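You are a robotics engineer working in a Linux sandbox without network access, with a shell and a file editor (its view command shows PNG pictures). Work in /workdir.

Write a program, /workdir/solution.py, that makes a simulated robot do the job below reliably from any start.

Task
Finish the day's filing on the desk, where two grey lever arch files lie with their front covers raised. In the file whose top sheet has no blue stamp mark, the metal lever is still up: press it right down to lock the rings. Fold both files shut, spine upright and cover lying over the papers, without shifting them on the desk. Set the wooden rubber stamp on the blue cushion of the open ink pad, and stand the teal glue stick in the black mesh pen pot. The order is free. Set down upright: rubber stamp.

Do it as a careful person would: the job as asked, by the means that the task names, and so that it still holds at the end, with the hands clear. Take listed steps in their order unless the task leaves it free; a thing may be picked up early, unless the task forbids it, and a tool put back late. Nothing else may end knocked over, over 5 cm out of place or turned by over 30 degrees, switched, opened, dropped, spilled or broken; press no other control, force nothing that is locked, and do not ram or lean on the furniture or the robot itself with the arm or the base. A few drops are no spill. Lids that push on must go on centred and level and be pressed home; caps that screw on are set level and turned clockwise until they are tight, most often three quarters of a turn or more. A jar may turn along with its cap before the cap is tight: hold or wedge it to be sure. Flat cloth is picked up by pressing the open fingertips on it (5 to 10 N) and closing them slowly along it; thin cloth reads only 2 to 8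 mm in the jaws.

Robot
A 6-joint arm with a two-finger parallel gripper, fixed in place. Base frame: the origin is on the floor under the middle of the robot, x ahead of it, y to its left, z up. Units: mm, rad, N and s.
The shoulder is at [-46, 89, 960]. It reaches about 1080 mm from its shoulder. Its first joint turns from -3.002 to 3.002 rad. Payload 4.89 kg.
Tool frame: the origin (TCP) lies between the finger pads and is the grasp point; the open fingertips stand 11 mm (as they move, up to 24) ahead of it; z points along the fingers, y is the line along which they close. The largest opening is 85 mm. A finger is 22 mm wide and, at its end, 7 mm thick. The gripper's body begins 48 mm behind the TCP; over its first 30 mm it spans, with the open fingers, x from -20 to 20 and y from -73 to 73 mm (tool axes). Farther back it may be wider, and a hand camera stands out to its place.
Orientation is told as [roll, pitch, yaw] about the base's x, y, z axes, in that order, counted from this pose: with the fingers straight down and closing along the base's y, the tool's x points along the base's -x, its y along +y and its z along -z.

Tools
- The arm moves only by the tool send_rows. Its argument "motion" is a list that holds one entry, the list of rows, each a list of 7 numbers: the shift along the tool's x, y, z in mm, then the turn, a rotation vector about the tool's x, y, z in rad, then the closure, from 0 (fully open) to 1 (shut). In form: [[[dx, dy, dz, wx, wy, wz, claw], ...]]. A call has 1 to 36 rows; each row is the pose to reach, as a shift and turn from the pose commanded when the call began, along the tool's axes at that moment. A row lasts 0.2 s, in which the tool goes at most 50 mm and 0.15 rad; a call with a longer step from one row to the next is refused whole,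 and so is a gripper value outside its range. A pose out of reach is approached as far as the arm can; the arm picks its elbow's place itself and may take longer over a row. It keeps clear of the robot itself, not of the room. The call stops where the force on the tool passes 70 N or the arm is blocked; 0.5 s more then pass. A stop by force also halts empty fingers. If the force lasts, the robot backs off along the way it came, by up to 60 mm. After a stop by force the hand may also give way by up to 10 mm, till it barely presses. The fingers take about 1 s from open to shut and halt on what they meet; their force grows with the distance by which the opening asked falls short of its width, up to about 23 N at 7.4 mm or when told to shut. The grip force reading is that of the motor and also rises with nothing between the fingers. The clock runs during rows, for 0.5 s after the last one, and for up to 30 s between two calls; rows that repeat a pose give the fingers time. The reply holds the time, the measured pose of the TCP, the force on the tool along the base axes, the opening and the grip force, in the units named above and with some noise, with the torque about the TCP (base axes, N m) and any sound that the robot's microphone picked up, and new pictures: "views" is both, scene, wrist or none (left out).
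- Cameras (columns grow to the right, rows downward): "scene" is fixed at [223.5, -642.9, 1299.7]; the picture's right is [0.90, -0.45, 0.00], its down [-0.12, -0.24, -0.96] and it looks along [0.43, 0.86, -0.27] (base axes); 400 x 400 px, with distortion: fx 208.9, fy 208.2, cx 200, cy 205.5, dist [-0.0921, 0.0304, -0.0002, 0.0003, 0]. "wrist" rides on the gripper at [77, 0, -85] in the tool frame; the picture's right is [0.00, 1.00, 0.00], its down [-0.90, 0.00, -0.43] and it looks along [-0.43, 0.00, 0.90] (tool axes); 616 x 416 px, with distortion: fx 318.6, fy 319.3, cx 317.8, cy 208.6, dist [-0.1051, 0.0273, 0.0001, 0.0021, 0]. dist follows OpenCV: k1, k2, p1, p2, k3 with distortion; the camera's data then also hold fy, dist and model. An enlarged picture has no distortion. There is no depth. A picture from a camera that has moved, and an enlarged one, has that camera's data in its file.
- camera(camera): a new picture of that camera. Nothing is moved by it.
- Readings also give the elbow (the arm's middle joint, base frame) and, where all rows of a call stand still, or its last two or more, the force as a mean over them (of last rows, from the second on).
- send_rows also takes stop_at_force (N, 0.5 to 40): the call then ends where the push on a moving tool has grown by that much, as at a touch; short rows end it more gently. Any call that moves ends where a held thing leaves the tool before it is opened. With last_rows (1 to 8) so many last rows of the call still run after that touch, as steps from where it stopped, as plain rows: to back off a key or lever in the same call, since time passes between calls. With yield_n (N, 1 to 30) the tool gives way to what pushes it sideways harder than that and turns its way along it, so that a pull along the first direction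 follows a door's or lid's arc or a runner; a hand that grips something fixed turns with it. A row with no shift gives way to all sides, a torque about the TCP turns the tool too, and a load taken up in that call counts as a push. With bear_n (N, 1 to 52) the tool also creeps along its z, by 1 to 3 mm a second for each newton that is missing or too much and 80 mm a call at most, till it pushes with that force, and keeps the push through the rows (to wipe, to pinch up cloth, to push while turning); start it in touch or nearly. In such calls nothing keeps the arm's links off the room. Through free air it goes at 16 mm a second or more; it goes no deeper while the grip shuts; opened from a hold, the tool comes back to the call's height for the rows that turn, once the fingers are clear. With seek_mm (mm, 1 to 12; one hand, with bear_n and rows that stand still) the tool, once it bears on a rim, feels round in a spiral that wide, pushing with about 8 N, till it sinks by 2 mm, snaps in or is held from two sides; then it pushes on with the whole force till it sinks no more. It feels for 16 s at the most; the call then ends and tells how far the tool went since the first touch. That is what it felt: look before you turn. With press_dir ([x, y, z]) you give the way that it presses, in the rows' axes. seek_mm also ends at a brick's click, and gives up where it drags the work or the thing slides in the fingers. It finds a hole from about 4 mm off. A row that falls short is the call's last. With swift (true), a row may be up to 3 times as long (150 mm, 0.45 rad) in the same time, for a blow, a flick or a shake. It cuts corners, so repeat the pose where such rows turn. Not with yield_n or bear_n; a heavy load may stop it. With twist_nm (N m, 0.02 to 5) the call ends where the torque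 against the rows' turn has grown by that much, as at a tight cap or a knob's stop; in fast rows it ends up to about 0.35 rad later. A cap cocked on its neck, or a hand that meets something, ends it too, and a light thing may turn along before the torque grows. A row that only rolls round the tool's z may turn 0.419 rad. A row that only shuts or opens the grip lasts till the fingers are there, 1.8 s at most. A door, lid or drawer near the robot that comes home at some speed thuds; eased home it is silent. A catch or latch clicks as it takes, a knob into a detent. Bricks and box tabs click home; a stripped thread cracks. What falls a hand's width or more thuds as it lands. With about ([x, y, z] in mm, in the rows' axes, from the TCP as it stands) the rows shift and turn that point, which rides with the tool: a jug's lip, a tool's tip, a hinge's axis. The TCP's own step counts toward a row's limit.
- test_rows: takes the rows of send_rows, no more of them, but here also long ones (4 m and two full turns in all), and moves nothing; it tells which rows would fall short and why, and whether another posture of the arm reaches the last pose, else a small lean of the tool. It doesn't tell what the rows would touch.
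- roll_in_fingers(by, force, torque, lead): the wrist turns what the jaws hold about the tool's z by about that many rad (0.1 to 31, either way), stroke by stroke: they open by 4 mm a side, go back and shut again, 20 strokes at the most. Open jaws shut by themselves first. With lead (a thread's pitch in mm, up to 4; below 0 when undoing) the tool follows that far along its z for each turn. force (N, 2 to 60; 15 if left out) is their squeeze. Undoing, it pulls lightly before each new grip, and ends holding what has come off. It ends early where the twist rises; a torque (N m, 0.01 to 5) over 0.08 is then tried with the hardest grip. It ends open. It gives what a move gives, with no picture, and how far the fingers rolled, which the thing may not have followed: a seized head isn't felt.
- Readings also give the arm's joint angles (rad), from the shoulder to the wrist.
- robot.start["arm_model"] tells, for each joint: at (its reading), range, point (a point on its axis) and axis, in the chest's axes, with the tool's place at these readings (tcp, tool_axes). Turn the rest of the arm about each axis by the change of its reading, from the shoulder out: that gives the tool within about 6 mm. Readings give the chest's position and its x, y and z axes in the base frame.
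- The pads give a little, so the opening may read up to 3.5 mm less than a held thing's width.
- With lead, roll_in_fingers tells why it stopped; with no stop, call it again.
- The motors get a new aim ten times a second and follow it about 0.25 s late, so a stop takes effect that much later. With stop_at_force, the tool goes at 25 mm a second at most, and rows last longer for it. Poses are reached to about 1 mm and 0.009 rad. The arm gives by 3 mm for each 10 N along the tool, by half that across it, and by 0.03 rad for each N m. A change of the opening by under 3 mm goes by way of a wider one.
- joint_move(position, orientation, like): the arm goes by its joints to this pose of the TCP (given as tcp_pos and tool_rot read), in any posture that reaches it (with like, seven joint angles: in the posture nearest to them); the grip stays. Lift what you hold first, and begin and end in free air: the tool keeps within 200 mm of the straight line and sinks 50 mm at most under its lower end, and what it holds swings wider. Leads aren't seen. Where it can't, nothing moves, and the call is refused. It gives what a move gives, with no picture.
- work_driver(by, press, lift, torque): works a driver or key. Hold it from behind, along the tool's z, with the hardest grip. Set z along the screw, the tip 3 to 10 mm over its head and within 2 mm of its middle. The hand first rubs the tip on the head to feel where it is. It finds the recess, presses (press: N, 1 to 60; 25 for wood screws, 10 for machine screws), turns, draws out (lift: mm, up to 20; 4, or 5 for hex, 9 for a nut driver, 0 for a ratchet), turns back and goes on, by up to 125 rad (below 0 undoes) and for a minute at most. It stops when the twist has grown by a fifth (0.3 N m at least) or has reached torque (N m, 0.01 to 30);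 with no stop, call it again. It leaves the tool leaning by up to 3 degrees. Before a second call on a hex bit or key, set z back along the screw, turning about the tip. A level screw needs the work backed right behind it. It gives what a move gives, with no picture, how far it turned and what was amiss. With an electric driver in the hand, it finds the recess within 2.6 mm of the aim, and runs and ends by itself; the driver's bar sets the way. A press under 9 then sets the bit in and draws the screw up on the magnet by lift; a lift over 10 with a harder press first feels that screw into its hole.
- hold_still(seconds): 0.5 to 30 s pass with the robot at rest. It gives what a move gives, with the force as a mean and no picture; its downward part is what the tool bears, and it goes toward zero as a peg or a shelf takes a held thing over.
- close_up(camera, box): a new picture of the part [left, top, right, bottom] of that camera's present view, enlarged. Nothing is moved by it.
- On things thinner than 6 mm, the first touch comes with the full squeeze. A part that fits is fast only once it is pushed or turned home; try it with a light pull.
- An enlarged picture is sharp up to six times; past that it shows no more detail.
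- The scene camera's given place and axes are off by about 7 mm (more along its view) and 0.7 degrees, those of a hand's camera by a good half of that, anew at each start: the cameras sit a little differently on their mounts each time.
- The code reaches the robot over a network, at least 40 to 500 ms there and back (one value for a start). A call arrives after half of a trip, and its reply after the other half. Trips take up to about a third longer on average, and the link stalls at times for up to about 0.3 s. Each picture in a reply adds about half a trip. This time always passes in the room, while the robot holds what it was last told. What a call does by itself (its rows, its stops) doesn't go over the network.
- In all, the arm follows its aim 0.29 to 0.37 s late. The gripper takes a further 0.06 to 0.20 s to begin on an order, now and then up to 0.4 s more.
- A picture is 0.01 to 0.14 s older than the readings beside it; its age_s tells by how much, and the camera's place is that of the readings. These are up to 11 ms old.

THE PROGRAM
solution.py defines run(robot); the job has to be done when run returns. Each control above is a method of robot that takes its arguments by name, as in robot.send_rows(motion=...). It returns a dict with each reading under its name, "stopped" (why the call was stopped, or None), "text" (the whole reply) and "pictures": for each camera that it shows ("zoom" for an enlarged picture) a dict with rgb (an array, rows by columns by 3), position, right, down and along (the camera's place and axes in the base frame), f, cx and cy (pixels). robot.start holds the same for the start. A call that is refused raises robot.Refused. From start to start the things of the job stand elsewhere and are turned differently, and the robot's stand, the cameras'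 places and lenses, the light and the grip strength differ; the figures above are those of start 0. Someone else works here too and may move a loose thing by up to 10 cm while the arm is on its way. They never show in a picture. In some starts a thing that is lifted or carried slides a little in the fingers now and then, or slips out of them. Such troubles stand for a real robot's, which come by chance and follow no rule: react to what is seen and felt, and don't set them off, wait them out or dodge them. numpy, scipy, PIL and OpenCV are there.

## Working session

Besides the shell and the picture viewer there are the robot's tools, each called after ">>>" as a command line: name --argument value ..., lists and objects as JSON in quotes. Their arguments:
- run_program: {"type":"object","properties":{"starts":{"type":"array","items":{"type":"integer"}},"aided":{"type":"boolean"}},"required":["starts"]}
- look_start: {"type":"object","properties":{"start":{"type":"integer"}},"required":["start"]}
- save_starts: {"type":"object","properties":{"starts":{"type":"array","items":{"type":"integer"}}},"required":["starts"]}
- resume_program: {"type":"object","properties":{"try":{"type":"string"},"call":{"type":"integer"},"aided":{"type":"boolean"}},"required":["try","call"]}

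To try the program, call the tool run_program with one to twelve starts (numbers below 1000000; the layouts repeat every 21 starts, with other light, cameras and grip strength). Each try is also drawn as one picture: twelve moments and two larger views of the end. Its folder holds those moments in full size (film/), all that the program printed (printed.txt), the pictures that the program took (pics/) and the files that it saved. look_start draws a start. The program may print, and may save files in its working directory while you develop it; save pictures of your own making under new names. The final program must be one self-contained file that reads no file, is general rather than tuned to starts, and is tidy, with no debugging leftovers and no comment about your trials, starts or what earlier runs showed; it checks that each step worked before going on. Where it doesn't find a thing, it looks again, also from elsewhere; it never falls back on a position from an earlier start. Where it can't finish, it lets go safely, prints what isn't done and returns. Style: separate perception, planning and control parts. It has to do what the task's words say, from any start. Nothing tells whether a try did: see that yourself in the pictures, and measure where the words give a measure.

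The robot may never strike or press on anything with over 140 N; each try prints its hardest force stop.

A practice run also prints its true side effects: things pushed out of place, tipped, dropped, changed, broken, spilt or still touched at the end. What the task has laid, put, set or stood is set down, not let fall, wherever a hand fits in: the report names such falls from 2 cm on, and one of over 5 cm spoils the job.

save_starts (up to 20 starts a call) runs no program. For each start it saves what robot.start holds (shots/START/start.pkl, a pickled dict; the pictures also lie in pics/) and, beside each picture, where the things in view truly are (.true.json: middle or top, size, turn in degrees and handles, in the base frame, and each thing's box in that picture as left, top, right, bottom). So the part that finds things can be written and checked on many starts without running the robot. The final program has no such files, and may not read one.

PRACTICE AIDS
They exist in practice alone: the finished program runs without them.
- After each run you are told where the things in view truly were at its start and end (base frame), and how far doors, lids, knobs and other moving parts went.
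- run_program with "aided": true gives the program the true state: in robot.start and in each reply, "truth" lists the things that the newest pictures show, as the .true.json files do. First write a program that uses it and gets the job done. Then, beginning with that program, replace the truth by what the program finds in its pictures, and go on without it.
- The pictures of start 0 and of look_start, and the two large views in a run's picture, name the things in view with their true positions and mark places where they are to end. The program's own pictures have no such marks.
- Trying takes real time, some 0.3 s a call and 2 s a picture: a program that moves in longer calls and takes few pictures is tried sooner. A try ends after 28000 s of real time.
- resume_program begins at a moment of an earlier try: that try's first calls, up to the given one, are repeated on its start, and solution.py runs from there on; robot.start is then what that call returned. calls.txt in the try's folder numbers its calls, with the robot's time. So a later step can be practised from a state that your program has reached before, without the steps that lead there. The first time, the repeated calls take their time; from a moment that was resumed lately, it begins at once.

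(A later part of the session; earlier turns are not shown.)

```bash
cd /workdir; cat dev/src/10_head.py dev/src/20_perception.py
```

```text
"""Finish the filing: lock the open lever, fold both files shut, put stamp and glue stick away.

The parts, in order: measures and geometry, perception, planning, control, the job.
Lengths are in mm, angles in rad unless a name says otherwise; poses are 4 x 4 matrices.
"""
import contextlib
import copy
import itertools
from dataclasses import dataclass, field

import cv2
import numpy as np
from scipy.ndimage import binary_fill_holes, gaussian_filter1d, map_coordinates, uniform_filter
from scipy.optimize import least_squares, minimize
from scipy.spatial.transform import Rotation

# ======================================================================================
# Measures
# ======================================================================================

DESK_HEIGHT = 750.0

# A file's frame lies in the middle of the fold between back board and spine: x runs along
# the fold away from the robot, y from the papers to the spine, z up.
FILE_HALF = 175.0                   # half of the fold's length
BOARD = 281.0                       # width of the back board
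COVER = 281.0                       # width of the front cover
SPINE = 70.0
CARD = 2.5                          # thickness of the boards
COVER_STOP = np.radians(108)        # angle at which the cover rests against the spine
RING_REST = np.radians(70.5)        # spine angle at which the cover comes to lie on the rings
SHUT = np.radians([93.0, 100.0])    # spine and cover angles of a shut file
SHUT_HEIGHT = 41.0                  # of a shut cover, 130 mm from the spine
ON_RINGS = 63.0                     # a cover that is higher there still lies on the rings
LEVER_PIVOT = np.array([19.0, -48.5, 17.0])
LEVER_LENGTH = 97.0
LEVER_UP = np.radians(68)

CUSHION_TOP = 14.0
POT_RADIUS = 40.0
POT_HEIGHT = 98.0
POT_FLOOR = 4.0
TRAY_HEIGHT = 330.0

FULL_OPENING = 85.0
RELEASE = 7.0                       # how much wider than a thing the fingers open to let it go
FINGER_HALF_WIDTH = 11.0
FINGER_THICKNESS = 7.0
FINGERS_DOWN = np.diag([-1.0, 1.0, -1.0])
CAMERA_PLACE = np.array([77.0, 0.0, -85.0])
CAMERA_AXES = np.array([[0.0, -0.902, -0.432], [1.0, 0.0, 0.0], [0.0, -0.432, 0.902]])
UP = np.array([0.0, 0.0, 1.0])


class Trouble(Exception):
    """A step did not go as planned."""


class Slipped(Trouble):
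    """The held thing has left the fingers."""


# ======================================================================================
# Geometry
# ======================================================================================

def unit(vector):
    vector = np.asarray(vector, float)
    return vector / np.linalg.norm(vector)


def heading(angle):
    return np.array([np.cos(angle), np.sin(angle), 0.0])


def bearing(vector):
    return float(np.arctan2(vector[1], vector[0]))


def turn(vector):
    """Rotation matrix of a rotation vector."""
    return cv2.Rodrigues(np.asarray(vector, float))[0]


def turn_between(first, second):
    """Rotation vector from one pose to another, in the axes of the first."""
    return Rotation.from_matrix(first[:3, :3].T @ second[:3, :3]).as_rotvec()


def axes_from(z, x_hint):
    z = unit(z)
    x = unit(x_hint - z * (z @ x_hint))
    return np.column_stack([x, np.cross(z, x), z])


def pose(position, axes=np.eye(3)):
    matrix = np.eye(4)
    matrix[:3, :3], matrix[:3, 3] = axes, position
    return matrix


def level_pose(x, y, z, yaw):
    return pose([x, y, z], turn(yaw * UP))


def pose_with(point, at, axes):
    """The pose with these axes whose own `point` lies at `at`."""
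    return pose(np.asarray(at, float) - axes @ np.asarray(point, float), axes)


def inverse(matrix):
    return pose(-matrix[:3, :3].T @ matrix[:3, 3], matrix[:3, :3].T)


def placed(matrix, points):
    return np.asarray(points, float) @ matrix[:3, :3].T + matrix[:3, 3]


def shifted(matrix, shift):
    return pose(matrix[:3, 3] + shift, matrix[:3, :3])


def corners(low, high):
    return np.array(list(itertools.product(*zip(low, high))), float)


def grid(low, high, step):
    """Points of a level grid at height 0, as an array of rows by columns by 3."""
    ticks = [np.arange(first, last + step / 2, step) for first, last in zip(low, high)]
    return np.stack(np.meshgrid(*ticks, [0.0], indexing="ij"), axis=-1)[:, :, 0]


def gap(first, second):
    """Distance and angle between two poses."""
    return (np.linalg.norm(first[:3, 3] - second[:3, 3]),
            np.linalg.norm(turn_between(first, second)))


def in_steps(start, poses, step, angle_step=0.11):
    """Straight stretches from `start` through `poses`, cut into short steps."""
    steps = []
    for end in poses:
        shift, spin = end[:3, 3] - start[:3, 3], turn_between(start, end)
        count = int(np.ceil(max(1.0, np.linalg.norm(shift) / step,
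                                np.linalg.norm(spin) / angle_step)))
        steps += [pose(start[:3, 3] + shift * part, start[:3, :3] @ turn(spin * part))
                  for part in np.arange(1, count + 1) / count]
        start = end
    return steps


def tip_length(opening):
    """How far the fingertips stand ahead of the TCP."""
    return 24.0 - 13.0 * (opening / FULL_OPENING) ** 2.3


def cover_frame(spine_angle, cover_angle=COVER_STOP):
    """The cover in its file's frame: y from its fold to its free edge, z to its inside."""
    return pose(SPINE * np.array([0.0, np.cos(spine_angle), np.sin(spine_angle)]),
                turn([spine_angle + cover_angle, 0.0, 0.0]))


def lever_end(angle, radius=LEVER_LENGTH):
    return LEVER_PIVOT + radius * np.array([-np.cos(angle), 0.0, np.sin(angle)])


# ======================================================================================
# Perception: pictures and colours
# ======================================================================================

def ramp(values, zero, one):
    return np.clip((values - zero) / (one - zero), 0.0, 1.0)


def tints(rgb):
    """Redness and blueness (log ratios to green) and brightness of every pixel."""
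    smooth = cv2.GaussianBlur(rgb.astype(np.float32), (0, 0), 0.8) + 4.0
    return np.dstack([np.log(smooth[..., 0] / smooth[..., 1]),
                      np.log(smooth[..., 2] / smooth[..., 1]), smooth.mean(axis=2)])


def desk_tint(rgb):
    """The tint of the desk's yellow wood under the present light, or None if none is in view."""
    pixels = tints(rgb).reshape(-1, 3)
    grey = pixels[(np.abs(pixels[:, 0] - pixels[:, 1]) < 0.3) & (pixels[:, 2] > 30)]
    offset = np.abs(pixels - np.median(grey, axis=0) - [0.18, -0.45, 0.0])
    wood = pixels[(offset[:, 0] < 0.09) & (offset[:, 1] < 0.16)]
    return np.median(wood, axis=0) if len(wood) > 0.02 * len(pixels) else None


@dataclass
class Optics:
    """What all pictures of the hand's camera share."""
    wood: np.ndarray = None
    mount: np.ndarray = field(default_factory=lambda: np.eye(4))


class View:
    """A picture of the hand's camera, its pixels sorted by colour (0 to 1 for each)."""

    def __init__(self, picture, optics, tool, opening):
        self.optics, self.tool = optics, tool
        axes = np.column_stack([picture[key] for key in ("right", "down", "along")])
        self.given = pose(picture["position"], axes)
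        self.focal = np.array([picture["f"], picture.get("fy", picture["f"])])
        self.centre = np.array([picture["cx"], picture["cy"]])
        self.distortion = picture.get("dist", np.zeros(5))
        self.clear = np.ones(picture["rgb"].shape[:2], np.float32)
        self.hide_hand(opening)
        self.sort_colours(picture["rgb"])

    @property
    def camera(self):
        return self.given @ self.optics.mount

    def project(self, points, camera=None):
        camera = self.camera if camera is None else camera
        local = (points - camera[:3, 3]) @ camera[:3, :3]
        flat = local[..., :2] / np.maximum(local[..., 2:], 1.0)
        square = np.minimum((flat ** 2).sum(axis=-1, keepdims=True), 2.5)
        k1, k2, p1, p2, _ = self.distortion
        skew = np.clip(flat, -2, 2) @ [[p2], [p1]]
        flat = flat * (1 + k1 * square + k2 * square ** 2 + 2 * skew) + square * [p2, p1]
        return np.clip(flat * self.focal + self.centre, -5000, 5000)

    def at(self, image, pixels):
        """Values of an image of this view at pixels; 0 outside."""
        return map_coordinates(image, [pixels[..., 1], pixels[..., 0]], order=1)

    def evidence(self, colour, points):
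        """For points in space: 1 if the colour shows there, -1 if not, 0 if they are not seen."""
        return self.at((2 * self.colours[colour] - 1) * self.clear, self.project(points))

    def hide(self, points):
        """Leave out of account the convex hull of these points."""
        hull = cv2.convexHull(np.round(self.project(points)).astype(np.int32))
        cv2.fillConvexPoly(self.clear, hull, 0.0)

    def without(self, hulls):
        view = copy.copy(self)
        view.clear = self.clear.copy()
        for points in hulls:
            view.hide(points)
        return view

    def hide_hand(self, opening):
        inner, tip = opening / 2, tip_length(opening)
        pad = corners((-13, inner - 1.5, tip - 40), (13, inner + 9, tip + 1))
        holder = corners((-10, inner, tip - 45), (10, inner + 17, tip - 5))
        link = corners((-20, inner - 6, -50), (20, inner / 2 + 54, tip - 46))
        for part, side in itertools.product((pad, holder, link), (-1, 1)):
            self.hide(placed(self.tool, part * [1, side, 1]))
        self.hide(placed(self.tool, corners((-20, -45, -62), (22, 45, -52))))

    def sort_colours(self, rgb):
        red, blue, light = np.moveaxis(tints(rgb) - self.optics.wood * [1, 1, 0], 2, 0)
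        wood = ramp(np.abs(red), 0.09, 0.04) * ramp(np.abs(blue), 0.3, 0.15)
        lit = light[(wood > 0.5) & (self.clear > 0)]
        usual = np.median(lit) if len(lit) > 0.05 * light.size else self.optics.wood[2]
        light = light / usual
        grey = ramp(blue, 0.1, 0.3) * ramp(blue, 0.75, 0.6)
        ruddy = ramp(red + 0.35 * blue, 0.035, 0.09) * ramp(red, 0.02, 0.07) * ramp(blue, 0.45, 0.3)
        label = grey * binary_fill_holes(
            cv2.morphologyEx(ruddy, cv2.MORPH_CLOSE, np.ones((11, 11))) > 0.3)
        self.colours = {
            "wood": wood * ramp(light, 0.3, 0.45),
            "ruddy": np.maximum(ruddy, label),
            "teal": ramp(red + 0.4 * np.abs(blue), -0.06, -0.18) * ramp(blue, 0.8, 0.65),
            "blue": ramp(blue, 0.6, 0.85) * ramp(red, -0.2, -0.35),
            "orange": ramp(blue, -0.4, -0.6),
            "ink": ramp(blue - red, 0.3, 1.3),
            "pale": grey * (0.4 + 0.25 * ramp(light, 0.5, 1.2)),    # shared with the files
            "dark": ramp(light - 0.4 * ramp(blue, 0.0, 0.4), 0.75, 0.35),
        }
        plain = rgb.astype(np.float32) / usual
        self.contrast = [plain[..., 2] - plain[..., 0], 0.6 * plain.mean(axis=2)]


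# ======================================================================================
# Perception: the desk and the files
# ======================================================================================

CELL = 4.0


def desk_map(views, yaw):
    """From above, along axes turned by `yaw`: the places, bare wood, and what was seen."""
    points = placed(level_pose(0, 0, DESK_HEIGHT, yaw), grid((-1440, -1440), (1440, 1440), CELL))
    bare, seen = np.zeros((2, *points.shape[:2]), np.float32)
    for view in views:
        pixels = view.project(points)
        bare = np.maximum(bare, view.at(view.colours["wood"] * view.clear, pixels))
        seen = np.maximum(seen, view.at(view.clear, pixels))
    solid = cv2.erode(bare, np.ones((5, 5))) > 0.7
    labels = cv2.connectedComponents(cv2.dilate(solid.astype(np.uint8), np.ones((21, 21))))[1]
    return points, bare * (labels == np.bincount(labels[solid], minlength=1).argmax()), seen


def desk_direction(views):
    """The compass angle from the desk's front edge to its back."""
    points, bare, seen = desk_map(views, 0.0)
    smooth = cv2.GaussianBlur(bare, (0, 0), 2.0)
    along_x, along_y = np.gradient(smooth)
    weights = (along_x ** 2 + along_y ** 2) * (cv2.erode(seen, np.ones((13, 13))) > 0.9)
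    votes = np.histogram(np.arctan2(along_y, along_x) % (np.pi / 2), 180, (0, np.pi / 2),
                         weights=weights)[0]
    edge = np.radians(0.5 * gaussian_filter1d(votes, 3.0, mode="wrap").argmax() + 0.25)
    wood = points[smooth > 0.7]
    return max(edge + np.pi / 2 * np.arange(-2, 2),
               key=lambda angle: np.percentile(wood @ heading(angle), 2))


@dataclass(eq=False)
class File:
    frame: np.ndarray
    spine: float = 0.0
    cover: float = COVER_STOP

    def boards(self):
        """Frame and width of back board, spine and cover; each reaches along its frame's y."""
        return [(self.frame @ pose([0, -BOARD, 0]), BOARD),
                (self.frame @ pose([0, 0, 0], turn([self.spine, 0, 0])), SPINE),
                (self.frame @ cover_frame(self.spine, self.cover), COVER)]

    @property
    def raised(self):
        return self.spine < RING_REST / 2

    def overhang(self):
        """How far the spine reaches out from the back board."""
        return SPINE * max(np.cos(self.spine), 0.0)

    def changed(self, change):
        x, y, z, yaw, spine, cover = change
        return File(self.frame @ level_pose(x, y, z, yaw), self.spine + spine, self.cover + cover)

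    def hides(self, eye, points):
        """Which points lie behind a board, or nearly so, as seen from `eye`."""
        hidden = np.zeros(len(points), bool)
        for frame, width in self.boards():
            start, ends = placed(inverse(frame), eye), placed(inverse(frame), points)
            part = start[2] / (start[2] - ends[:, 2] + 1e-9)
            x, y, _ = (start + part[:, None] * (ends - start)).T
            hidden |= ((part > 0) & (part < 0.985) & (np.abs(x) < FILE_HALF + 6)
                       & (np.abs(y - width / 2) < width / 2 + 6))
        return hidden

    def outline(self, eye):
        """Points on the boards' outer rims as seen from `eye`, and the rims' directions."""
        points, directions = [], []
        for index, (frame, width) in enumerate(self.boards()):
            rims = [(side * FILE_HALF, y, side, 0) for side in (-1, 1)
                    for y in np.arange(12.0, width - 8, 14.0)]
            if index != 1:
                rims += [(x, width * index / 2, 0, index - 1) for x in np.arange(-161.0, 162, 14)]
            rims, local = np.array(rims), placed(inverse(frame), eye)
            facing = ((local[:2] - rims[:, :2]) * rims[:, 2:]).sum(axis=1) > 0
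            depth = np.where(facing, -1, 1) * np.sign(local[2]) * CARD / 2
            points.append(placed(frame, np.column_stack([rims[:, :2], depth])))
            directions.append(rims[:, [3, 2]] @ frame[:3, :2].T)
        return np.vstack(points), np.vstack(directions)


def spot_files(views, yaw):
    """Rough places of files: covered oblongs with bare desk beside and behind them."""
    points, bare, _ = desk_map(views, yaw)
< truncated lines 367-431 >
...      return matches, counts[:, 0] / np.maximum(counts[:, 1], 30)

    def misses(values, matches, scale):
        trial, fitted = unpack(values)
        errors = np.concatenate([
            ((view.project(fitted[index].outline(eye)[0][good], view.given @ trial) - pixels)
             * normals).sum(axis=1) for view, index, eye, good, normals, pixels in matches])
        return np.append(np.sign(errors) * scale * np.sqrt(np.log1p((errors / scale) ** 2)), values)

    values = np.zeros(len(spread))
    for reach in (12, 8, 5, 3, 2):
        matches = match(unpack(values)[1], reach)[0]
        values = least_squares(misses, values, args=(matches, reach / 4), max_nfev=8).x
        optics.mount = unpack(values)[0]
    fitted = unpack(values)[1]
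    return fitted, match(fitted, 4)[1]


def ink_area(views, file):
    """The area of blue ink on a file's top sheet that shows in every view of the whole sheet."""
    sheet = placed(file.frame, grid((-150, -260), (150, -70), 2.0).reshape(-1, 3) + 3.0 * UP)
    areas = []
    for view in views:
        pixels = view.project(sheet)
        shown = (view.at(view.clear, pixels) > 0.9) & ~file.hides(view.camera[:3, 3], sheet)
        if shown.mean() > 0.9:
            ink = view.at(view.colours["ink"], pixels[shown])
            areas.append(4.0 * np.sum(ink > np.median(ink) + 0.12))
    return min(areas, default=None)


@dataclass
class Desk:
    """The desk top between two corners in its frame, and the letter trays on it."""
    frame: np.ndarray
    low: np.ndarray
    high: np.ndarray
    trays: list


def measure_desk(views, yaw):
    points, bare, _ = desk_map(views, yaw)
    frame = level_pose(0, 0, DESK_HEIGHT, yaw)
    local = placed(inverse(frame), points)[..., :2]
    wood = local[cv2.erode(bare, np.ones((5, 5))) > 0.7]
    low, high = wood.min(axis=0) - 2 * CELL, wood.max(axis=0) + 2 * CELL
    votes = np.array([view.evidence("orange", points) for view in views])
    orange = ((votes.max(axis=0) > 0.5) & (votes.min(axis=0) > -0.5)).astype(np.uint8)
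    tray = local[cv2.erode(orange, np.ones((5, 5))) > 0]
    trays = [(tray.min(axis=0) - 25.0, tray.max(axis=0) + 25.0)] if len(tray) else []
    return Desk(frame, low, high, trays)


# ======================================================================================
# Perception: the small things
# ======================================================================================

def lathe(*profile):
    """Points of a turned shape, from (radius, height) pairs."""
    return np.array([radius * heading(angle) + height * UP for radius, height in profile
                     for angle in np.arange(16) * np.pi / 8])


def hoop(inner, outer, low, high):
    """The convex pieces of a ring."""
    rounds = lathe((inner, low), (inner, high), (outer, low), (outer, high)).reshape(4, 16, 3)
    return [rounds[:, [index - 1, index]].reshape(-1, 3) for index in range(16)]


def lying(axis, angle, points):
    """The pose of a shape that is tipped over about an axis and rests on the ground."""
    axes = turn(angle * np.array(axis, float))
    return pose(-(points @ axes[2]).min() * UP, axes)


@dataclass(eq=False)
class Kind:
    """How a thing looks: convex pieces by colour (the telling colour last), a point amid that
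    colour, and the turns that tip it over."""
    name: str
    pieces: dict
    mark: tuple
    round: bool
    tumbles: tuple = ()
    width: float = 0.0              # of the part that is gripped,
    hold: float = 0.0               # the height of that part,
    depth: float = 0.0              # and how far past it the fingertips reach
    lower_holds: tuple = ()         # other heights at which it is as wide

    @property
    def colour(self):
        return list(self.pieces)[-1]

    @property
    def points(self):
        return np.vstack([piece for pieces in self.pieces.values() for piece in pieces])

    @property
    def rests(self):
        return [np.eye(4)] + [lying(axis, angle, self.points) for axis, angle in self.tumbles]

    def travel(self, first, second):
        """How far the mark moves from one pose to another."""
        return np.linalg.norm(placed(second, self.mark) - placed(first, self.mark))


STAMP = Kind("rubber stamp",
             {"ruddy": [corners((-29, -13.5, 5), (29, 13.5, 17)), lathe((7.2, 17), (7.2, 36)),
                        lathe((7.2, 36), (12.3, 50), (15, 58), (15, 64), (12, 71), (5, 76.5))]},
             mark=(0, 0, 61), round=False, width=30.0, hold=61.0, depth=13.0,
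             tumbles=(((1, 0, 0), 1.59), ((0, 1, 0), 1.93)))
GLUE = Kind("glue stick",
            {"pale": [lathe((12.2, 0), (12.2, 61))], "teal": [lathe((12, 61), (12, 97))]},
            mark=(0, 0, 80), round=True, width=24.5, hold=88.0, depth=8.0,
            lower_holds=(55.0, 15.0), tumbles=(((1, 0, 0), np.pi / 2),))
PAD = Kind("ink pad", {"blue": [corners((-51, -32, CUSHION_TOP), (51, 32, CUSHION_TOP))]},
           mark=(0, 0, CUSHION_TOP), round=False)
POT = Kind("pen pot", {"dark": [lathe((39, 0), (39, 8)), *hoop(37, 40, 91, POT_HEIGHT)]},
           mark=(0, 0, 4), round=True)
HOMES = {STAMP: PAD, GLUE: POT}


def overlap(kind, frame, view):
    """Pixel counts: those that agree with a thing's silhouette less those that do not,
    and of its telling colour those that should show, and all."""
    hulls = {colour: [cv2.convexHull(view.project(placed(frame, piece)).astype(np.float32))[:, 0]
                      for piece in pieces] for colour, pieces in kind.pieces.items()}
    outline = np.vstack([hull for group in hulls.values() for hull in group])
    whole = max(map(cv2.contourArea, hulls[kind.colour]))
    low = np.clip(outline.min(axis=0) - 2, 0, view.clear.shape[::-1]).astype(int)
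    high = np.clip(outline.max(axis=0) + 3, 0, view.clear.shape[::-1]).astype(int)
    if np.any(high <= low):
        return np.zeros(3)
    crop = np.s_[low[1]:high[1], low[0]:high[0]]
    clear, agreed = view.clear[crop], 0.0
    for colour, group in hulls.items():
        fine = np.zeros(np.multiply(clear.shape, 3), np.uint8)
        for hull in group:
            cv2.fillConvexPoly(fine, np.round((3 * (hull - low) + 1) * 16).astype(np.int32),
                               255, shift=4)
        mask = cv2.resize(fine, clear.shape[::-1], interpolation=cv2.INTER_AREA) / 255.0
        agreed = agreed + mask * (2 * view.colours[colour][crop] - 1 - agreed)
    return np.array([np.sum(agreed * clear), np.sum(mask * clear), whole])


@dataclass
class Sighting:
    frame: np.ndarray
    area: float                     # pixels that speak for it less those that speak against it
    quality: float                  # the same as a share of what should show, at most 1
    shown: float                    # the share of it that is in view


def fit_shape(kind, views, frame_of, steps):
    """Vary the numbers that `frame_of` makes a pose of till the silhouette fits best.

    What the views say nothing about stays near zero.
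    """
    def counts(values):
        return sum(overlap(kind, frame_of(values * steps), view) for view in views)

    values = np.zeros(len(steps))
    size = max(counts(values)[1], 1.0)
    for scale in (1.0, -0.4):
        simplex = np.vstack([values, values + scale * np.eye(len(steps))])
        values = minimize(lambda trial: 0.003 * trial @ trial - counts(trial)[0] / size, values,
                          method="Nelder-Mead",
                          options={"initial_simplex": simplex, "xatol": 0.04, "fatol": 0.002}).x
    area, seen, whole = counts(values)
    return Sighting(frame_of(values * steps), area, area / max(seen, 100.0), seen / max(whole, 1.0))


def refit(kind, views, frame):
    """Fit a thing by sliding and turning it on what it rests on."""
    pivot = pose(placed(frame, kind.mark))
    turns = not (kind.round and frame[2, 2] > 0.9)

    def frame_of(values):
        return pivot @ level_pose(*values[:2], 0, values[-1] * turns) @ inverse(pivot) @ frame

    return fit_shape(kind, views, frame_of, np.array([4.0, 4.0, 0.15][:2 + turns]))


def search(kind, views, places):
    """The best sighting of a thing, in any of its ways to rest, on any of the places."""
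    probes = [(colour, 0.7 * piece[::3] + 0.3 * piece.mean(axis=0), piece.var(axis=0).sum())
              for colour, pieces in kind.pieces.items() for piece in pieces]
    sightings = []
    for rest in kind.rests:
        mark = placed(rest, kind.mark)
        votes = sum(view.evidence(kind.colour, places + mark[2] * UP) for view in views)
        likely = places[np.argsort(-votes)[:500], None]
        count = 24 if rest[2, 2] < 0.9 else 1 if kind.round else 12
        options = []
        for yaw in np.arange(count) * np.pi / 12:
            frame = level_pose(0, 0, 0, yaw) @ shifted(rest, mark * [-1, -1, 0])
            scores = sum(size * view.evidence(colour, likely + placed(frame, points)).mean(axis=1)
                         for view in views for colour, points, size in probes)
            options.append((scores.max(), shifted(frame, likely[scores.argmax(), 0])))
        sightings.append(refit(kind, views, max(options, key=lambda option: option[0])[1]))
    return max(sightings, key=lambda one: one.area * (1.0 if one.frame[2, 2] > 0.9 else 0.9))


def with_lid_ahead(views, pad):
    """The pad's frame, turned so that its y points to the dark lid."""
    lid = grid((-40, 50), (40, 95), 5.0) + 5.0 * UP
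    return max((pad, pad @ level_pose(0, 0, 0, np.pi)), key=lambda frame: sum(
        view.evidence("dark", placed(frame, lid)).mean() for view in views))


def fit_in_hand(kind, view, grip):
    """Fit a held thing, which can slide along the pads and swivel between them."""
    pivot = pose([0, 0, tip_length(kind.width) - kind.depth])

    def frame_of(values):
        x, y, z, swivel, spin = values
        slid = pivot @ pose([x, y, z], turn([0, swivel, 0])) @ inverse(pivot)
        return view.tool @ slid @ grip @ level_pose(0, 0, 0, spin)

    return fit_shape(kind, [view], frame_of, np.array([2.0, 0.7, 3.0, 0.06, 0.08]))


class Load:
    """A held thing and its pose in the tool frame."""

    def __init__(self, kind, grip):
        """`grip` is the pose before the pads have drawn the thing to their middle."""
        axes = axes_from(grip[:3, 2] * [1, 0, 1], grip[:3, 0])
        self.kind, self.seen = kind, None
        self.grip = pose_with(kind.hold * UP, placed(grip, kind.hold * UP) * [1, 0, 1], axes)

    def update(self, view):
        """Follow slides by how the thing's picture differs from the first one in this grip."""
        sighting = fit_in_hand(self.kind, view, self.grip if self.seen is None else self.seen)
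        if sighting.quality < SURE:
            return
        seen = inverse(view.tool) @ sighting.frame
        if self.seen is None:
            self.seen = seen
        elif self.kind.travel(self.seen, seen) > 7.0 or seen[:3, 2] @ self.seen[:3, 2] < 0.9975:
            self.grip, self.seen = seen @ inverse(self.seen) @ self.grip, seen


# ======================================================================================
# Perception: what is known of the scene
# ======================================================================================

PAD_BODY = ((-56.0, -37.0, 0.0), (56.0, 110.0, 17.0))
SURE = 0.25


@dataclass
class Scene:
    desk: Desk
    files: list                     # from right to left
    things: dict = field(default_factory=dict)      # poses by kind
    doubted: list = field(default_factory=list)     # kinds that may have moved since
    misjudged: list = field(default_factory=list)   # kinds, once for each doubt that proved wrong
    lost: list = field(default_factory=list)        # kinds that no search has found

    def places(self, kind):
        """Points on which a thing of this kind could rest, some 5 mm apart."""
        points = placed(self.desk.frame, grid(self.desk.low, self.desk.high, 5.0).reshape(-1, 3))
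        for file in self.files:
            x, y, _ = placed(inverse(file.frame), points).T
            points = points[(np.abs(x) > FILE_HALF) | (y < -BOARD) | (y > file.overhang())]
        if kind in HOMES and PAD in self.things:
            local = placed(inverse(self.things[PAD]), points + UP)
            points[np.all((local > PAD_BODY[0]) & (local < PAD_BODY[1]), axis=1), 2] += CUSHION_TOP
        if kind is GLUE and POT in self.things:
            inside = np.linalg.norm(points - self.things[POT][:3, 3], axis=1) < POT_RADIUS
            points[inside, 2] += POT_FLOOR
        return points

    def cleared(self, kind, views):
        """The views without the things that may hide the pad or pot, or be mistaken for it."""
        hulls = [placed(self.things[other], 1.08 * piece) for other in HOMES
                 if other in self.things and kind not in HOMES
                 for pieces in other.pieces.values() for piece in pieces]
        if kind is POT and PAD in self.things:
            hulls.append(placed(self.things[PAD], corners(*PAD_BODY)))
        return [view.without(hulls) for view in views]

    def find(self, kind, views, near=None):
        """Search the desk, or the part of it near a point; tells whether the thing was found."""
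        places = self.places(kind)
        if near is not None:
            places = places[np.linalg.norm((places - near)[:, :2], axis=1) < 170.0]
        sighting = search(kind, self.cleared(kind, views), places)
        if sighting.quality < SURE or sighting.shown * len(views) < 0.5:
            return False
        if kind in self.things and kind.travel(self.things[kind], sighting.frame) < 5.0:
            self.misjudged.append(kind)
        self.things[kind] = with_lid_ahead(views, sighting.frame) if kind is PAD else sighting.frame
        return True

    def confirm(self, kind, view):
        """Whether a thing still is where it was; None if the view does not show that place."""
        views = self.cleared(kind, [view])
        _, seen, whole = overlap(kind, self.things[kind], views[0])
        if seen < max(0.25 * whole, 150.0):
            return None
        sighting = refit(kind, views, self.things[kind])
        travel, wrong = kind.travel(self.things[kind], sighting.frame), self.misjudged.count(kind)
        if sighting.quality < SURE - 0.4 * wrong or travel > 12.0 + 6.0 * wrong:
            return False
        if sighting.shown > 0.5 and sighting.quality > SURE and travel < 12.0:
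            self.things[kind] = sighting.frame
        return True

    def doubt(self, kind):
        if kind not in self.doubted:
            self.doubted.append(kind)

    def is_home(self, kind):
        """Whether the stamp stands on the cushion, or the glue stick in the pot."""
        frame = inverse(self.things[HOMES[kind]]) @ self.things[kind]
        if kind is GLUE:
            return np.linalg.norm(placed(frame, kind.mark)[:2]) < POT_RADIUS - 3.0
        x, y, z = frame[:3, 3]
        return frame[2, 2] > 0.9 and abs(x) < 18.0 and abs(y) < 13.0 and z > CUSHION_TOP / 2
```

```bash
cd /workdir; sed -n 195,275p dev/src/20_perception.py
```

```text
        return np.vstack(points), np.vstack(directions)


def spot_files(views, yaw):
    """Rough places of files: covered oblongs with bare desk beside and behind them."""
    points, bare, _ = desk_map(views, yaw)

    def mean(x, y):
        low, high = np.round(np.transpose([x, y]) / CELL).astype(int)
        return np.roll(uniform_filter(bare, high - low), -((low + high) // 2), (0, 1))

    score = ((1 - mean((-FILE_HALF, FILE_HALF), (-BOARD, 0))) ** 3
             * mean((-120, FILE_HALF), (-BOARD - 20, -BOARD))
             * mean((FILE_HALF, FILE_HALF + 20), (-BOARD, -40)))
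    files = []
    while score.max() > 0.3:
        x, y, _ = best = points[np.unravel_index(score.argmax(), score.shape)]
        files.append(File(level_pose(x, y, DESK_HEIGHT + 1.0, yaw)))
        score[np.linalg.norm(points - best, axis=2) < 300] = 0.0
    return files


def find_edges(view, points, directions, reach):
    """Across each edge point: the normal, the pixel of the sharpest change, and its strength."""
    pixels = view.project(points)
    along = view.project(points + directions) - pixels
    along /= np.linalg.norm(along, axis=1, keepdims=True) + 1e-9
    normals = along[:, ::-1] * [1, -1]
    steps = np.arange(-reach - 1.5, reach + 1.6, 0.5)
    probes = (pixels[:, None, None] + steps[:, None, None] * normals[:, None, None]
              + np.arange(-2, 3)[:, None] * along[:, None, None])
    profiles = np.array([view.at(image, probes).mean(axis=2) for image in view.contrast])
    change = np.linalg.norm(profiles[..., 4:] - profiles[..., :-4], axis=0)
    steps = steps[2:-2]
    best = 1 + (change * (1 - 0.4 * (steps / reach) ** 2))[:, 1:-1].argmax(axis=1)
    before, peak, after = (change[np.arange(len(best)), best + step] for step in (-1, 0, 1))
    offset = steps[best] + np.clip(0.25 * (after - before) / (2 * peak - before - after + 1e-6),
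                                   -0.5, 0.5)
    strength = np.where(view.at(view.clear, probes).min(axis=(1, 2)) > 0.9, peak, np.nan)
    return normals, pixels + offset[:, None] * normals, strength


def fit_files(views, files, others=(), calibrate=False):
    """Fit files to the edges in the views, if asked with the camera's place on its mount.

    Returns the fitted files and, for each, the share of its visible outline that was found.
    """
    optics = views[0].optics
    mount = optics.mount
    spread = np.concatenate([np.repeat([4.0, 0.006], 3) * (1.0 if calibrate else 1e-3),
                             *[[20.0, 20.0, 0.5, 0.05, 0.005, 0.02]] * len(files)])

    def unpack(values):
        changes = (values * spread).reshape(-1, 6)
        return (mount @ pose(changes[0, :3], turn(changes[0, 3:])),
                [file.changed(change) for file, change in zip(files, changes[1:])])

    def match(fitted, reach):
        matches, counts = [], np.zeros((len(files), 2))
        for view, (index, file) in itertools.product(views, enumerate(fitted)):
            eye = view.camera[:3, 3]
            points, directions = file.outline(eye)
            normals, pixels, strength = find_edges(view, points, directions, reach)
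            visible = np.isfinite(strength) & ~np.any(
                [other.hides(eye, points) for other in [*fitted, *others]], axis=0)
            good = visible & (strength > 0.04)
            leeway = np.maximum(1.2, 2.0 * view.focal[0] / np.linalg.norm(points - eye, axis=1))
            near = np.linalg.norm(pixels - view.project(points), axis=1) < leeway
            counts[index] += (good & near).sum(), visible.sum()
            matches.append((view, index, eye, good, normals[good], pixels[good]))
        return matches, counts[:, 0] / np.maximum(counts[:, 1], 30)

    def misses(values, matches, scale):
        trial, fitted = unpack(values)
        errors = np.concatenate([
            ((view.project(fitted[index].outline(eye)[0][good], view.given @ trial) - pixels)
             * normals).sum(axis=1) for view, index, eye, good, normals, pixels in matches])
        return np.append(np.sign(errors) * scale * np.sqrt(np.log1p((errors / scale) ** 2)), values)

    values = np.zeros(len(spread))
    for reach in (12, 8, 5, 3, 2):
```

```bash
cd /workdir; cat dev/src/30_planning.py
```

```text
# ======================================================================================
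# Planning: the arm's reach, what is in the way, and the hand's paths
# ======================================================================================

class Kinematics:
    """The arm in its elbow-up posture; joints are listed as in the robot's readings."""

    def __init__(self, start):
        model = start["arm_model"]
        points, axes = np.array(model["point"]), np.array(model["axis"])
        side = axes[1]
        self.base = np.array(start["chest position"]) + points[0]
        self.upper = np.linalg.norm(np.cross(points[3] - points[1], side))
        self.fore = np.linalg.norm(np.cross(points[4] - points[3], side))
        self.aside = (points[6] - points[0]) @ side
        self.wrist = abs((points[6] - points[5]) @ axes[5])
        self.hand = (np.array(model["tcp"]) - points[5]) @ axes[6]
        self.low, self.high = np.array(model["range"]).T + [[0.04], [-0.04]]
        self.low[[2, 3, 5]] = 0.0, 0.16, 0.3
        self.high[[2, 3, 5]] = 0.0, 2.7, 2.7

    def joints(self, tool):
        """Joint angles for a tool pose, or None if it is out of reach."""
        x, z = tool[:3, 0], tool[:3, 2]
        centre = tool[:3, 3] - self.hand * z - self.base
        radius = np.hypot(centre[0], centre[1])
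        if radius < 1.5 * self.aside:
            return None
        swing = bearing(centre) - np.arcsin(self.aside / radius)
        out, side = heading(swing), heading(swing + np.pi / 2)
        link = unit(z[2] * -out + (z @ out) * UP + 1e-9)
        ahead, above = (centre - self.wrist * link) @ out, centre[2] - self.wrist * link[2]
        bend = ((ahead ** 2 + above ** 2 - self.upper ** 2 - self.fore ** 2)
                / (2 * self.upper * self.fore))
        if abs(bend) >= 1:
            return None
        elbow = np.arccos(bend)
        shoulder = np.arctan2(ahead, above) - np.arctan2(self.fore * np.sin(elbow),
                                                         self.upper + self.fore * bend)
        pitch = shoulder + elbow + np.pi / 2 - np.arctan2(link @ out, link[2])
        roll = np.arctan2(link @ tool[:3, 1], -link @ x)
        angles = np.array([swing, shoulder, 0.0, elbow, pitch, np.arccos(z @ side), roll])
        return angles if np.all((angles >= self.low) & (angles <= self.high)) else None

    def skeleton(self, angles):
        """Tool pose, and the points elbow, end of forearm, wrist and root of the hand."""
        swing, shoulder, _, elbow, pitch, lean, roll = angles
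        out, side = heading(swing), heading(swing + np.pi / 2)

        def slope(angle):
            return np.sin(angle) * out + np.cos(angle) * UP

        middle = self.base + self.upper * slope(shoulder)
        end = middle + self.fore * slope(shoulder + elbow)
        link_angle = shoulder + elbow - pitch + np.pi / 2
        link = slope(link_angle)
        root = end + self.aside * side + self.wrist * link
        z = np.cos(lean) * side + np.sin(lean) * slope(link_angle + np.pi / 2)
        tool = pose(root + self.hand * z, axes_from(z, turn(roll * z) @ -link))
        return tool, np.array([middle, end, end + self.aside * side, root])

    def strain(self, poses):
        """How near the poses come to the arm's limits: 0 when at ease, inf when past them."""
        worst = 0.0
        for tool in poses:
            angles = self.joints(tool)
            if angles is None:
                return np.inf
            excess = [1.5 * (0.7 - angles[3]), angles[3] - 2.35, abs(angles[0]) - 1.7,
                      abs(angles[5] - np.pi / 2) - 0.7, abs(angles[6]) - 2.75]
            worst = max(worst, 2.0 * np.sum(np.maximum(excess, 0.0)))
        return worst


def hand_spheres(opening):
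    """Spheres (x, y, z, radius) that fill the gripper and its camera, in the tool frame."""
    inner, tip = opening / 2, tip_length(opening)
    spheres = [(80, 0, -95, 32), (50, 0, -115, 25), (0, 0, -100, 45), (0, 0, -145, 50),
               (0, 0, -190, 52)]
    for side in (-1, 1):
        spheres += [(x, side * (inner + 3.5), tip - back, 3.5)
                    for x in (-7.5, 0, 7.5) for back in (3.5, 11, 19, 27, 35)]
        spheres += [(x, side * (inner + 10), tip - back, 4.5)
                    for x in (-3, 3) for back in (11, 19, 27, 35)]
        spheres += [(x, side * (inner + 10), tip - 48, 11) for x in (-8, 8)]
        spheres += [(0, side * (0.25 * opening + 32), -50, 20), (0, side * 22, -68, 22)]
    return np.array(spheres, float)


@dataclass
class Box:
    """A solid block between two corners that are given in a frame."""
    frame: np.ndarray
    low: tuple
    high: tuple

    def distance(self, points):
        local = (points - self.frame[:3, 3]) @ self.frame[:3, :3]
        outside = np.maximum(self.low - local, local - self.high)
        return np.linalg.norm(np.maximum(outside, 0), axis=1) + np.minimum(outside.max(1), 0)


@dataclass
class Tube:
    """A round wall about a frame's z; solid when the inner radius is negative."""
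    frame: np.ndarray
    inner: float
    outer: float
    height: float

    def distance(self, points):
        local = (points - self.frame[:3, 3]) @ self.frame[:3, :3]
        radius = np.hypot(local[:, 0], local[:, 1])
        across = np.maximum(self.inner - radius, radius - self.outer)
        along = np.maximum(-local[:, 2], local[:, 2] - self.height)
        return (np.hypot(np.maximum(across, 0), np.maximum(along, 0))
                + np.minimum(np.maximum(across, along), 0))


class Space:
    """Free space for the arm with a given opening and load among given solids."""

    def __init__(self, kinematics, solids, opening, load=None):
        self.kinematics, self.solids = kinematics, solids
        self.spheres = hand_spheres(opening)
        if load is not None:
            self.spheres = np.vstack([self.spheres, load])

    def clearance(self, poses):
        """The least distance between the arm at these poses and any solid."""
        points, radii = [], []
        for tool in poses:
            angles = self.kinematics.joints(tool)
            if angles is None:
                return -np.inf
            elbow, end, wrist, root = self.kinematics.skeleton(angles)[1]
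            links = [*np.linspace(elbow, end, 6), (end + wrist) / 2, wrist, root]
            points += [placed(tool, self.spheres[:, :3]), links]
            radii += [self.spheres[:, 3], np.full(len(links), 62.0)]
        points, radii = np.vstack(points), np.concatenate(radii)
        return min((solid.distance(points) - radii).min() for solid in self.solids)

    def admitted(self, plans, margin):
        return (plan for plan in plans if self.clearance(plan) > margin)

    def raised(self, tool, height):
        """The pose lifted to a height, and drawn in toward the robot as far as that needs."""
        lifted = shifted(tool, max(0.0, height - tool[2, 3]) * UP)
        inward = -heading(bearing(tool[:3, 3] - self.kinematics.base))
        for distance in range(0, 400, 10):
            if self.kinematics.joints(shifted(lifted, distance * inward)) is not None:
                return shifted(lifted, distance * inward)
        return tool

    def swing(self, start, goal):
        """Poses on the way from one pose to another when all joints turn evenly."""
        first, last = self.kinematics.joints(start), self.kinematics.joints(goal)
        if first is None or last is None:
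            return in_steps(start, [goal], 40.0)
        distance, angle = gap(start, goal)
        count = int(2 + max(distance / 35.0, angle / 0.1, np.abs(last - first).max() / 0.12))
        parts = np.arange(1, count) / count
        parts = 0.5 * parts + 0.5 * parts ** 2 * (3 - 2 * parts)
        return [self.kinematics.skeleton(first + (last - first) * part)[0]
                for part in parts] + [goal]

    def routes(self, start, goal, margin=22.0):
        """Clear ways from one pose to another, the lowest first."""
        leaving = min(margin, self.clearance([start]) - 3.0)
        arriving = min(margin, self.clearance([goal]) - 3.0)
        lowest = min(start[2, 3], goal[2, 3])
        for height in lowest + np.array([0, 30, 60, 100, 150, 210, 280, 360, 450]):
            first, last = self.raised(start, height), self.raised(goal, height)
            if height == lowest:
                first, last = start, goal
            rise = in_steps(start, [first], 30.0) if gap(start, first)[0] > 1 else []
            sink = in_steps(last, [goal], 30.0) if gap(last, goal)[0] > 1 else []
            across = self.swing(first, last)
            if (self.clearance(across) >= min(leaving, arriving)
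                    and (not rise or self.clearance(rise) >= leaving)
                    and (not sink or self.clearance(sink) >= arriving)):
                yield rise + across + sink


def room_solids(desk):
    """The desk, the walls at its right and back, and the letter trays."""
    (front, right), (back, left) = desk.low, desk.high
    return [Box(desk.frame, (front, right, -100), (back, left, 0)),
            Box(desk.frame, (-2000, right - 500, -800), (2000, right, 2000)),
            Box(desk.frame, (back, -2000, -800), (back + 500, 2000, 2000)),
            *(Box(desk.frame, (*low, 0), (*high, TRAY_HEIGHT)) for low, high in desk.trays)]


def file_solids(file):
    if not file.raised:
        return [Box(file.frame, (-FILE_HALF, -BOARD, 0), (FILE_HALF, 0, 0.7 * SPINE)),
                Box(file.frame, (-FILE_HALF, -BOARD * (0.5 if file.spine > 1.5 else 1.0), 0),
                    (FILE_HALF, file.overhang(), SPINE + CARD))]
    return [Box(file.frame, (-90, -70, 0), (60, 0, 115)), *board_solids(file)]


def board_solids(file):
    return [Box(frame, (-FILE_HALF, 0, -CARD), (FILE_HALF, width, CARD))
            for frame, width in file.boards()]


def thing_solid(kind, frame):
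    if kind is POT:
        return Tube(frame, POT_RADIUS - 3.0, POT_RADIUS, POT_HEIGHT)
    if kind is PAD:
        return Box(frame, *PAD_BODY)
    return Box(frame, kind.points.min(axis=0) - 3.0, kind.points.max(axis=0) + 3.0)


def scene_solids(scene, but=()):
    """All that is in the way; till the small things are found, a slab stands for them."""
    solids = room_solids(scene.desk)
    solids += [solid for file in scene.files if file not in but for solid in file_solids(file)]
    solids += [thing_solid(kind, frame) for kind, frame in scene.things.items() if kind not in but]
    if not scene.things:
        right, left = (placed(inverse(scene.desk.frame), file.frame[:3, 3])[1]
                       for file in scene.files)
        solids.append(Box(scene.desk.frame, (scene.desk.low[0], right + SPINE, 0),
                          (scene.desk.high[0], left - BOARD, POT_HEIGHT + 5)))
    return solids


def load_spheres(load):
    """Spheres that fill a held thing, in the tool frame."""
    kind = load.kind
    spheres = [(0, 0, z, kind.width / 2) for z in np.arange(kind.width / 2, kind.hold, 12.0)]
    if kind is STAMP:
        spheres += [(x, y, 10, 10) for x in (-23, 0, 23) for y in (-8, 8)]
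    spheres = np.array(spheres, float)
    return np.column_stack([placed(load.grip, spheres[:, :3]), spheres[:, 3]])


def cheapest(options):
    return sorted((pair for pair in options if pair[0] < np.inf), key=lambda pair: pair[0])


def ranked(kinematics, options):
    """The plans of (cost, poses) pairs that are in reach, the easiest first."""
    return [poses for _, poses in cheapest((cost + kinematics.strain(poses), poses)
                                           for cost, poses in options)]


def view_pose(target, direction, slope, distance, roll=0.0):
    """Tool pose whose camera sees `target` just above the fingers.

    The camera looks toward the compass angle `direction`, leaning by `slope` from straight down.
    """
    def ray(angle):
        return np.sin(angle) * heading(direction) - np.cos(angle) * UP

    sight = ray(slope)
    along, down = ray(slope + 0.15), ray(slope + 0.15 + np.pi / 2)
    camera = turn(roll * sight) @ np.column_stack([np.cross(down, along), down, along])
    axes = Rotation.from_matrix(camera @ CAMERA_AXES.T).as_matrix()
    return pose_with(CAMERA_PLACE, target - distance * sight, axes)


def view_plans(kinematics, target, direction, slope, distance, roll=0.0):
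    """Viewpoints for a target, as near to the wished one as the arm allows."""
    options = []
    for swing, lean, scale in itertools.product((0, -0.25, 0.25, -0.5, 0.5, -0.8, 0.8),
                                                (0, 0.15, 0.3, 0.45, 0.6), (1.0, 0.85, 1.2)):
        tool = view_pose(target, direction + swing, slope + lean, distance * scale, roll)
        options.append((abs(swing) + 1.5 * lean + 2 * abs(scale - 1), [tool]))
    return ranked(kinematics, options)


def fingertip_toward(axes, direction):
    """The point on the rim of the shut fingertips that leads in a direction."""
    x, y, _ = direction @ axes
    scale = 1.0 / max(abs(x) / FINGER_HALF_WIDTH, abs(y) / FINGER_THICKNESS, 0.01)
    return np.array([x * scale, y * scale, tip_length(0)])


def lever_plans(kinematics, file):
    """Paths of the shut fingers: over the lever, behind it, then along its arc.

    The arc winds in a little, so that friction turns the push downward and the file stays put.
    """
    options = []
    for ahead, aside, roll in itertools.product((0.3, 0.45, 0.6), (0.35, 0.45, 0.55),
                                                (0.0, 0.4, 0.8)):
        axes = axes_from([np.tan(ahead), np.tan(aside), -1.0], -heading(np.pi / 2 - roll))
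        edge = fingertip_toward(axes, -heading(0.0))
        arc = [pose_with(edge, lever_end(angle, LEVER_LENGTH - 6.0 * (LEVER_UP - angle)), axes)
               for angle in np.radians(np.arange(80, 7, -6))]
        path = [shifted(arc[0], -50.0 * axes[:, 2])] + arc
        options.append((ahead + 2 * aside + roll, [file @ tool for tool in path]))
    return ranked(kinematics, options)


FORK_OPENING = 40.0


def fork_plans(kinematics, file):
    """Paths of the parted fingers: round the cover's near edge, down with it, and away.

    One finger tips the cover over, the other then bears it till it lies on the rings.
    """
    rest = np.array([0.0, -FORK_OPENING / 2, tip_length(FORK_OPENING) - 15.0])
    away = -55.0 * heading(0.0)
    options = []
    for pitch, swing in itertools.product((0.65, 0.78, 0.9, 1.0), (0, -0.2, 0.2, -0.4, 0.4)):
        z = np.cos(pitch) * heading(swing) - np.sin(pitch) * UP
        arc = []
        for angle in np.linspace(np.radians(7.5), RING_REST + np.radians(2.5), 23):
            cover = cover_frame(angle)
            arc.append(pose_with(rest, placed(cover, [-FILE_HALF, 150.0, CARD / 2]),
                                 axes_from(z, -cover[:3, 1])))
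        path = [shifted(arc[0], away)] + arc + [shifted(arc[-1], away)]
        options.append((2 * abs(pitch - 0.76) + abs(swing), [file @ tool for tool in path]))
    return ranked(kinematics, options)


def press_plans(kinematics, file, points):
    """Poses that bring the lowest corner of the shut fingers to points in a file's frame."""
    options = []
    for ahead, aside in itertools.product((0.15, 0.3, 0.45, 0.6, 0.75), (0.0, 0.2, -0.2)):
        axes = axes_from([np.tan(ahead), np.tan(aside), -1.0], -heading(0.0))
        corner = [FINGER_HALF_WIDTH, -FINGER_THICKNESS * np.sign(aside), tip_length(0)]
        options.append((ahead + 2 * abs(aside),
                        [file @ pose_with(corner, point, axes) for point in points]))
    return ranked(kinematics, options)


LIFT = 60.0
HOVER = 30.0


def opening_for(kind):
    return kind.width + 26.0


def grips(kind):
    """Ways to hold a thing across its axis: a cost, and the thing's pose in the tool frame."""
    options = []
    for tilt, spin, side in itertools.product((0.0, 0.2, 0.35, 0.5, 0.65, 0.79, 0.92, np.pi / 2),
                                              np.arange(24) * np.pi / 12, (1, -1)):
        z = np.sin(tilt) * heading(spin) - np.cos(tilt) * UP
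        axes = axes_from(z, -side * (np.cos(tilt) * heading(spin) + np.sin(tilt) * UP))
        depths = (kind.depth, 6.5, 3.5) if tilt > 0.7 else (kind.depth,)
        holds = (kind.hold, *kind.lower_holds) if tilt > 0.7 else (kind.hold,)
        for depth, hold in itertools.product(depths, holds):
            tool = pose_with([0, 0, tip_length(kind.width) - depth], hold * UP, axes)
            options.append((0.08 * (kind.depth - depth) + 0.01 * (kind.hold - hold), inverse(tool)))
    return options


@dataclass
class Goal:
    """A pose for a thing, and from how far above it the thing is lowered."""
    cost: float
    frame: np.ndarray
    hover: float = HOVER


def home_goals(kinematics, scene, kind):
    """Goals for the stamp along the cushion, or for the glue stick near the pot's middle."""
    home = scene.things[HOMES[kind]]
    if kind is STAMP:
        return [Goal(3 * abs(askew), home @ level_pose(0, 0, CUSHION_TOP, flip + askew))
                for flip in (0, np.pi) for askew in (0, np.pi / 12, -np.pi / 12)]
    outward = heading(bearing(home[:3, 3] - kinematics.base))
    return [Goal(0.01 * offset, shifted(home, offset * outward) @ level_pose(0, 0, POT_FLOOR, yaw),
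                 POT_HEIGHT + 12.0)
            for offset in (0.0, 7.0) for yaw in np.arange(24) * np.pi / 12]


def roominess(kinematics, scene, kind, places):
    """A score for places on the desk: clear of other things and of the edge, and in easy reach."""
    solids = scene_solids(scene, but=[kind])[1:]
    free = np.min([solid.distance(places + 10.0 * UP) for solid in solids], axis=0)
    from_edge = placed(inverse(scene.desk.frame), places)[:, 0] - scene.desk.low[0]
    reach = np.linalg.norm((places - kinematics.base)[:, :2], axis=1)
    return (np.minimum(free, 90.0) + np.minimum(free, 15.0) + np.minimum(from_edge, 90.0)
            - ((reach - 620.0) / 30.0) ** 2)


class GraspPlanner:
    """Chooses how to hold a thing so that the hand fits where it is and where it goes.

    Its plans are two tool poses each: one above, and one at the thing's place.
    """

    def __init__(self, kinematics, scene, kind):
        self.kinematics, self.scene, self.kind = kinematics, scene, kind
        solids = scene_solids(scene, but=[kind])
        self.picking = [Space(kinematics, solids, width)
                        for width in (opening_for(kind), kind.width)]
        self.placing = [Space(kinematics, solids, kind.width + RELEASE)]
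        self.grips, self.efforts = grips(kind), {}

    def pick_plans(self):
        return self.first_served(
            lambda goals: self.pickings(self.scene.things[self.kind], goals), True)

    def place_plans(self, roll, grip, home):
        return self.first_served(lambda goals: self.placings(roll, grip, goals), home)

    def first_served(self, planner, home):
        """The plans for the most wanted goals that `planner` can serve."""
        return [plan for _, plan in next(filter(None, map(planner, self.goals(home))), [])]

    def goals(self, home):
        """Groups of goals: at home, upright on free desk, lying there ready to be stood up."""
        kind, places = self.kind, self.scene.places(PAD)[::7]
        if home and HOMES[kind] in self.scene.things:
            yield home_goals(self.kinematics, self.scene, kind)
        scores = roominess(self.kinematics, self.scene, kind, places)
        for _ in range(3):
            spot = places[scores.argmax()]
            scores[np.linalg.norm(places - spot, axis=1) < 60.0] = -np.inf
            frames = [level_pose(*spot, yaw) for yaw in np.arange(24) * np.pi / 12]
            upright = [Goal(0.0, frame) for frame in frames]
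            yield upright
            flat = [frame @ shifted(rest, placed(rest, kind.mark) * [-0.7, -0.7, 0])
                    for rest in kind.rests[1:] for frame in frames]
            yield [Goal(cost, frame) for frame in flat
                   for cost, _ in self.pickings(frame, upright[::2])[:1]]

    def pickings(self, frame, goals):
        """(cost, plan) pairs that pick the thing up so that it can reach one of the goals."""
        options = []
        for cost, grip in self.grips:
            if not self.hangs_well(frame[2, :3] @ grip[:3, :3].T):
                continue
            tool = frame @ inverse(grip)
            plan = [shifted(tool, LIFT * UP), tool]
            effort, roll = self.effort(plan, self.picking)
            if effort < np.inf:
                options += [(cost + effort + more, plan)
                            for more, _ in self.placings(roll, grip, goals)[:1]]
        return cheapest(options)

    def placings(self, roll, grip, goals):
        """(cost, plan) pairs that set the thing down, for a hand that starts with this roll."""
        release, options = inverse(grip), []
        for goal in goals:
            tool = goal.frame @ release
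            if self.hangs_well(tool[2, :3]):
                plan = [shifted(tool, goal.hover * UP), tool]
                effort, last_roll = self.effort(plan, self.placing)
                options.append((goal.cost + effort + 0.25 * abs(last_roll - roll), plan))
        return cheapest(options)

    @staticmethod
    def hangs_well(up):
        """Whether a hand with this upward direction points down enough and closes level."""
        return up[2] < -0.5 and abs(up[1]) < 0.1

    def effort(self, plan, spaces):
        """How awkward a plan is (inf if it cannot be done), and the wrist's roll in it."""
        key = np.round(np.array(plan)[:, :3] * [100, 100, 100, 1] + 0.01).astype(int).tobytes()
        if key not in self.efforts:
            self.efforts[key] = self.judge(plan, spaces)
        return self.efforts[key]

    def judge(self, plan, spaces):
        tool, room = plan[-1], min(space.clearance(plan) for space in spaces)
        if room < 1.0:
            return np.inf, 0.0
        roll = self.kinematics.joints(tool)[6]
        tilt = np.arccos(min(-tool[2, 2], 1.0))
        flat_view = max(0.0, np.arccos(-tool[2, :3] @ CAMERA_AXES[:, 2]) - 0.7)
        return (self.kinematics.strain(plan) + tilt + 2.0 * flat_view + 0.05 * abs(roll)
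                + 0.06 * max(0.0, 15.0 - room)), roll


def drag_plans(kinematics, scene, kind):
    """Paths of the shut fingers that draw a lying thing toward more room.

    They go down behind it and rake it along, or, where they do not fit there, on top of it.
    """
    spot = np.append(placed(scene.things[kind], kind.hold * UP)[:2], DESK_HEIGHT)
    top = placed(scene.things[kind], kind.hold * UP)[2] + kind.width / 2 - DESK_HEIGHT
    ways = np.array([heading(angle) for angle in np.arange(12) * np.pi / 6])
    scores = sum(roominess(kinematics, scene, kind, spot + far * ways) for far in (15, 35, 60))
    whole, around = (Space(kinematics, scene_solids(scene, but), 0.0) for but in ([], [kind]))
    outward = heading(bearing(spot - kinematics.base))
    strokes = [(-30.0, 4.0, 50.0, whole), (-45.0, 4.0, 50.0, whole),
               (0.0, top - 5.0, 18.0, around), (5.0, top - 5.0, 23.0, around)]
    for way, (first, height, last, space) in itertools.product(ways[np.argsort(-scores)[:2]], strokes):
        options = []
        for back, out, spin in itertools.product((0.0, 0.2, 0.5), (0.0, 0.3, 0.6, 1.0),
                                                 np.arange(4) * np.pi / 2):
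            axes = axes_from(out * outward - back * way - UP, turn(spin * UP) @ way)
            start, end = (pose_with(fingertip_toward(axes, -UP), spot + far * way + height * UP, axes)
                          for far in (first, last))
            options.append((back + out + 0.3 * abs(np.sin(spin)),
                            [shifted(start, LIFT * UP), start, end]))
        for plan in ranked(kinematics, options):
            stroke = in_steps(plan[1], plan[2:], 15.0)
            if space.clearance(plan[:2]) > 1.0 and around.clearance(stroke) > 1.0:
                yield plan
```

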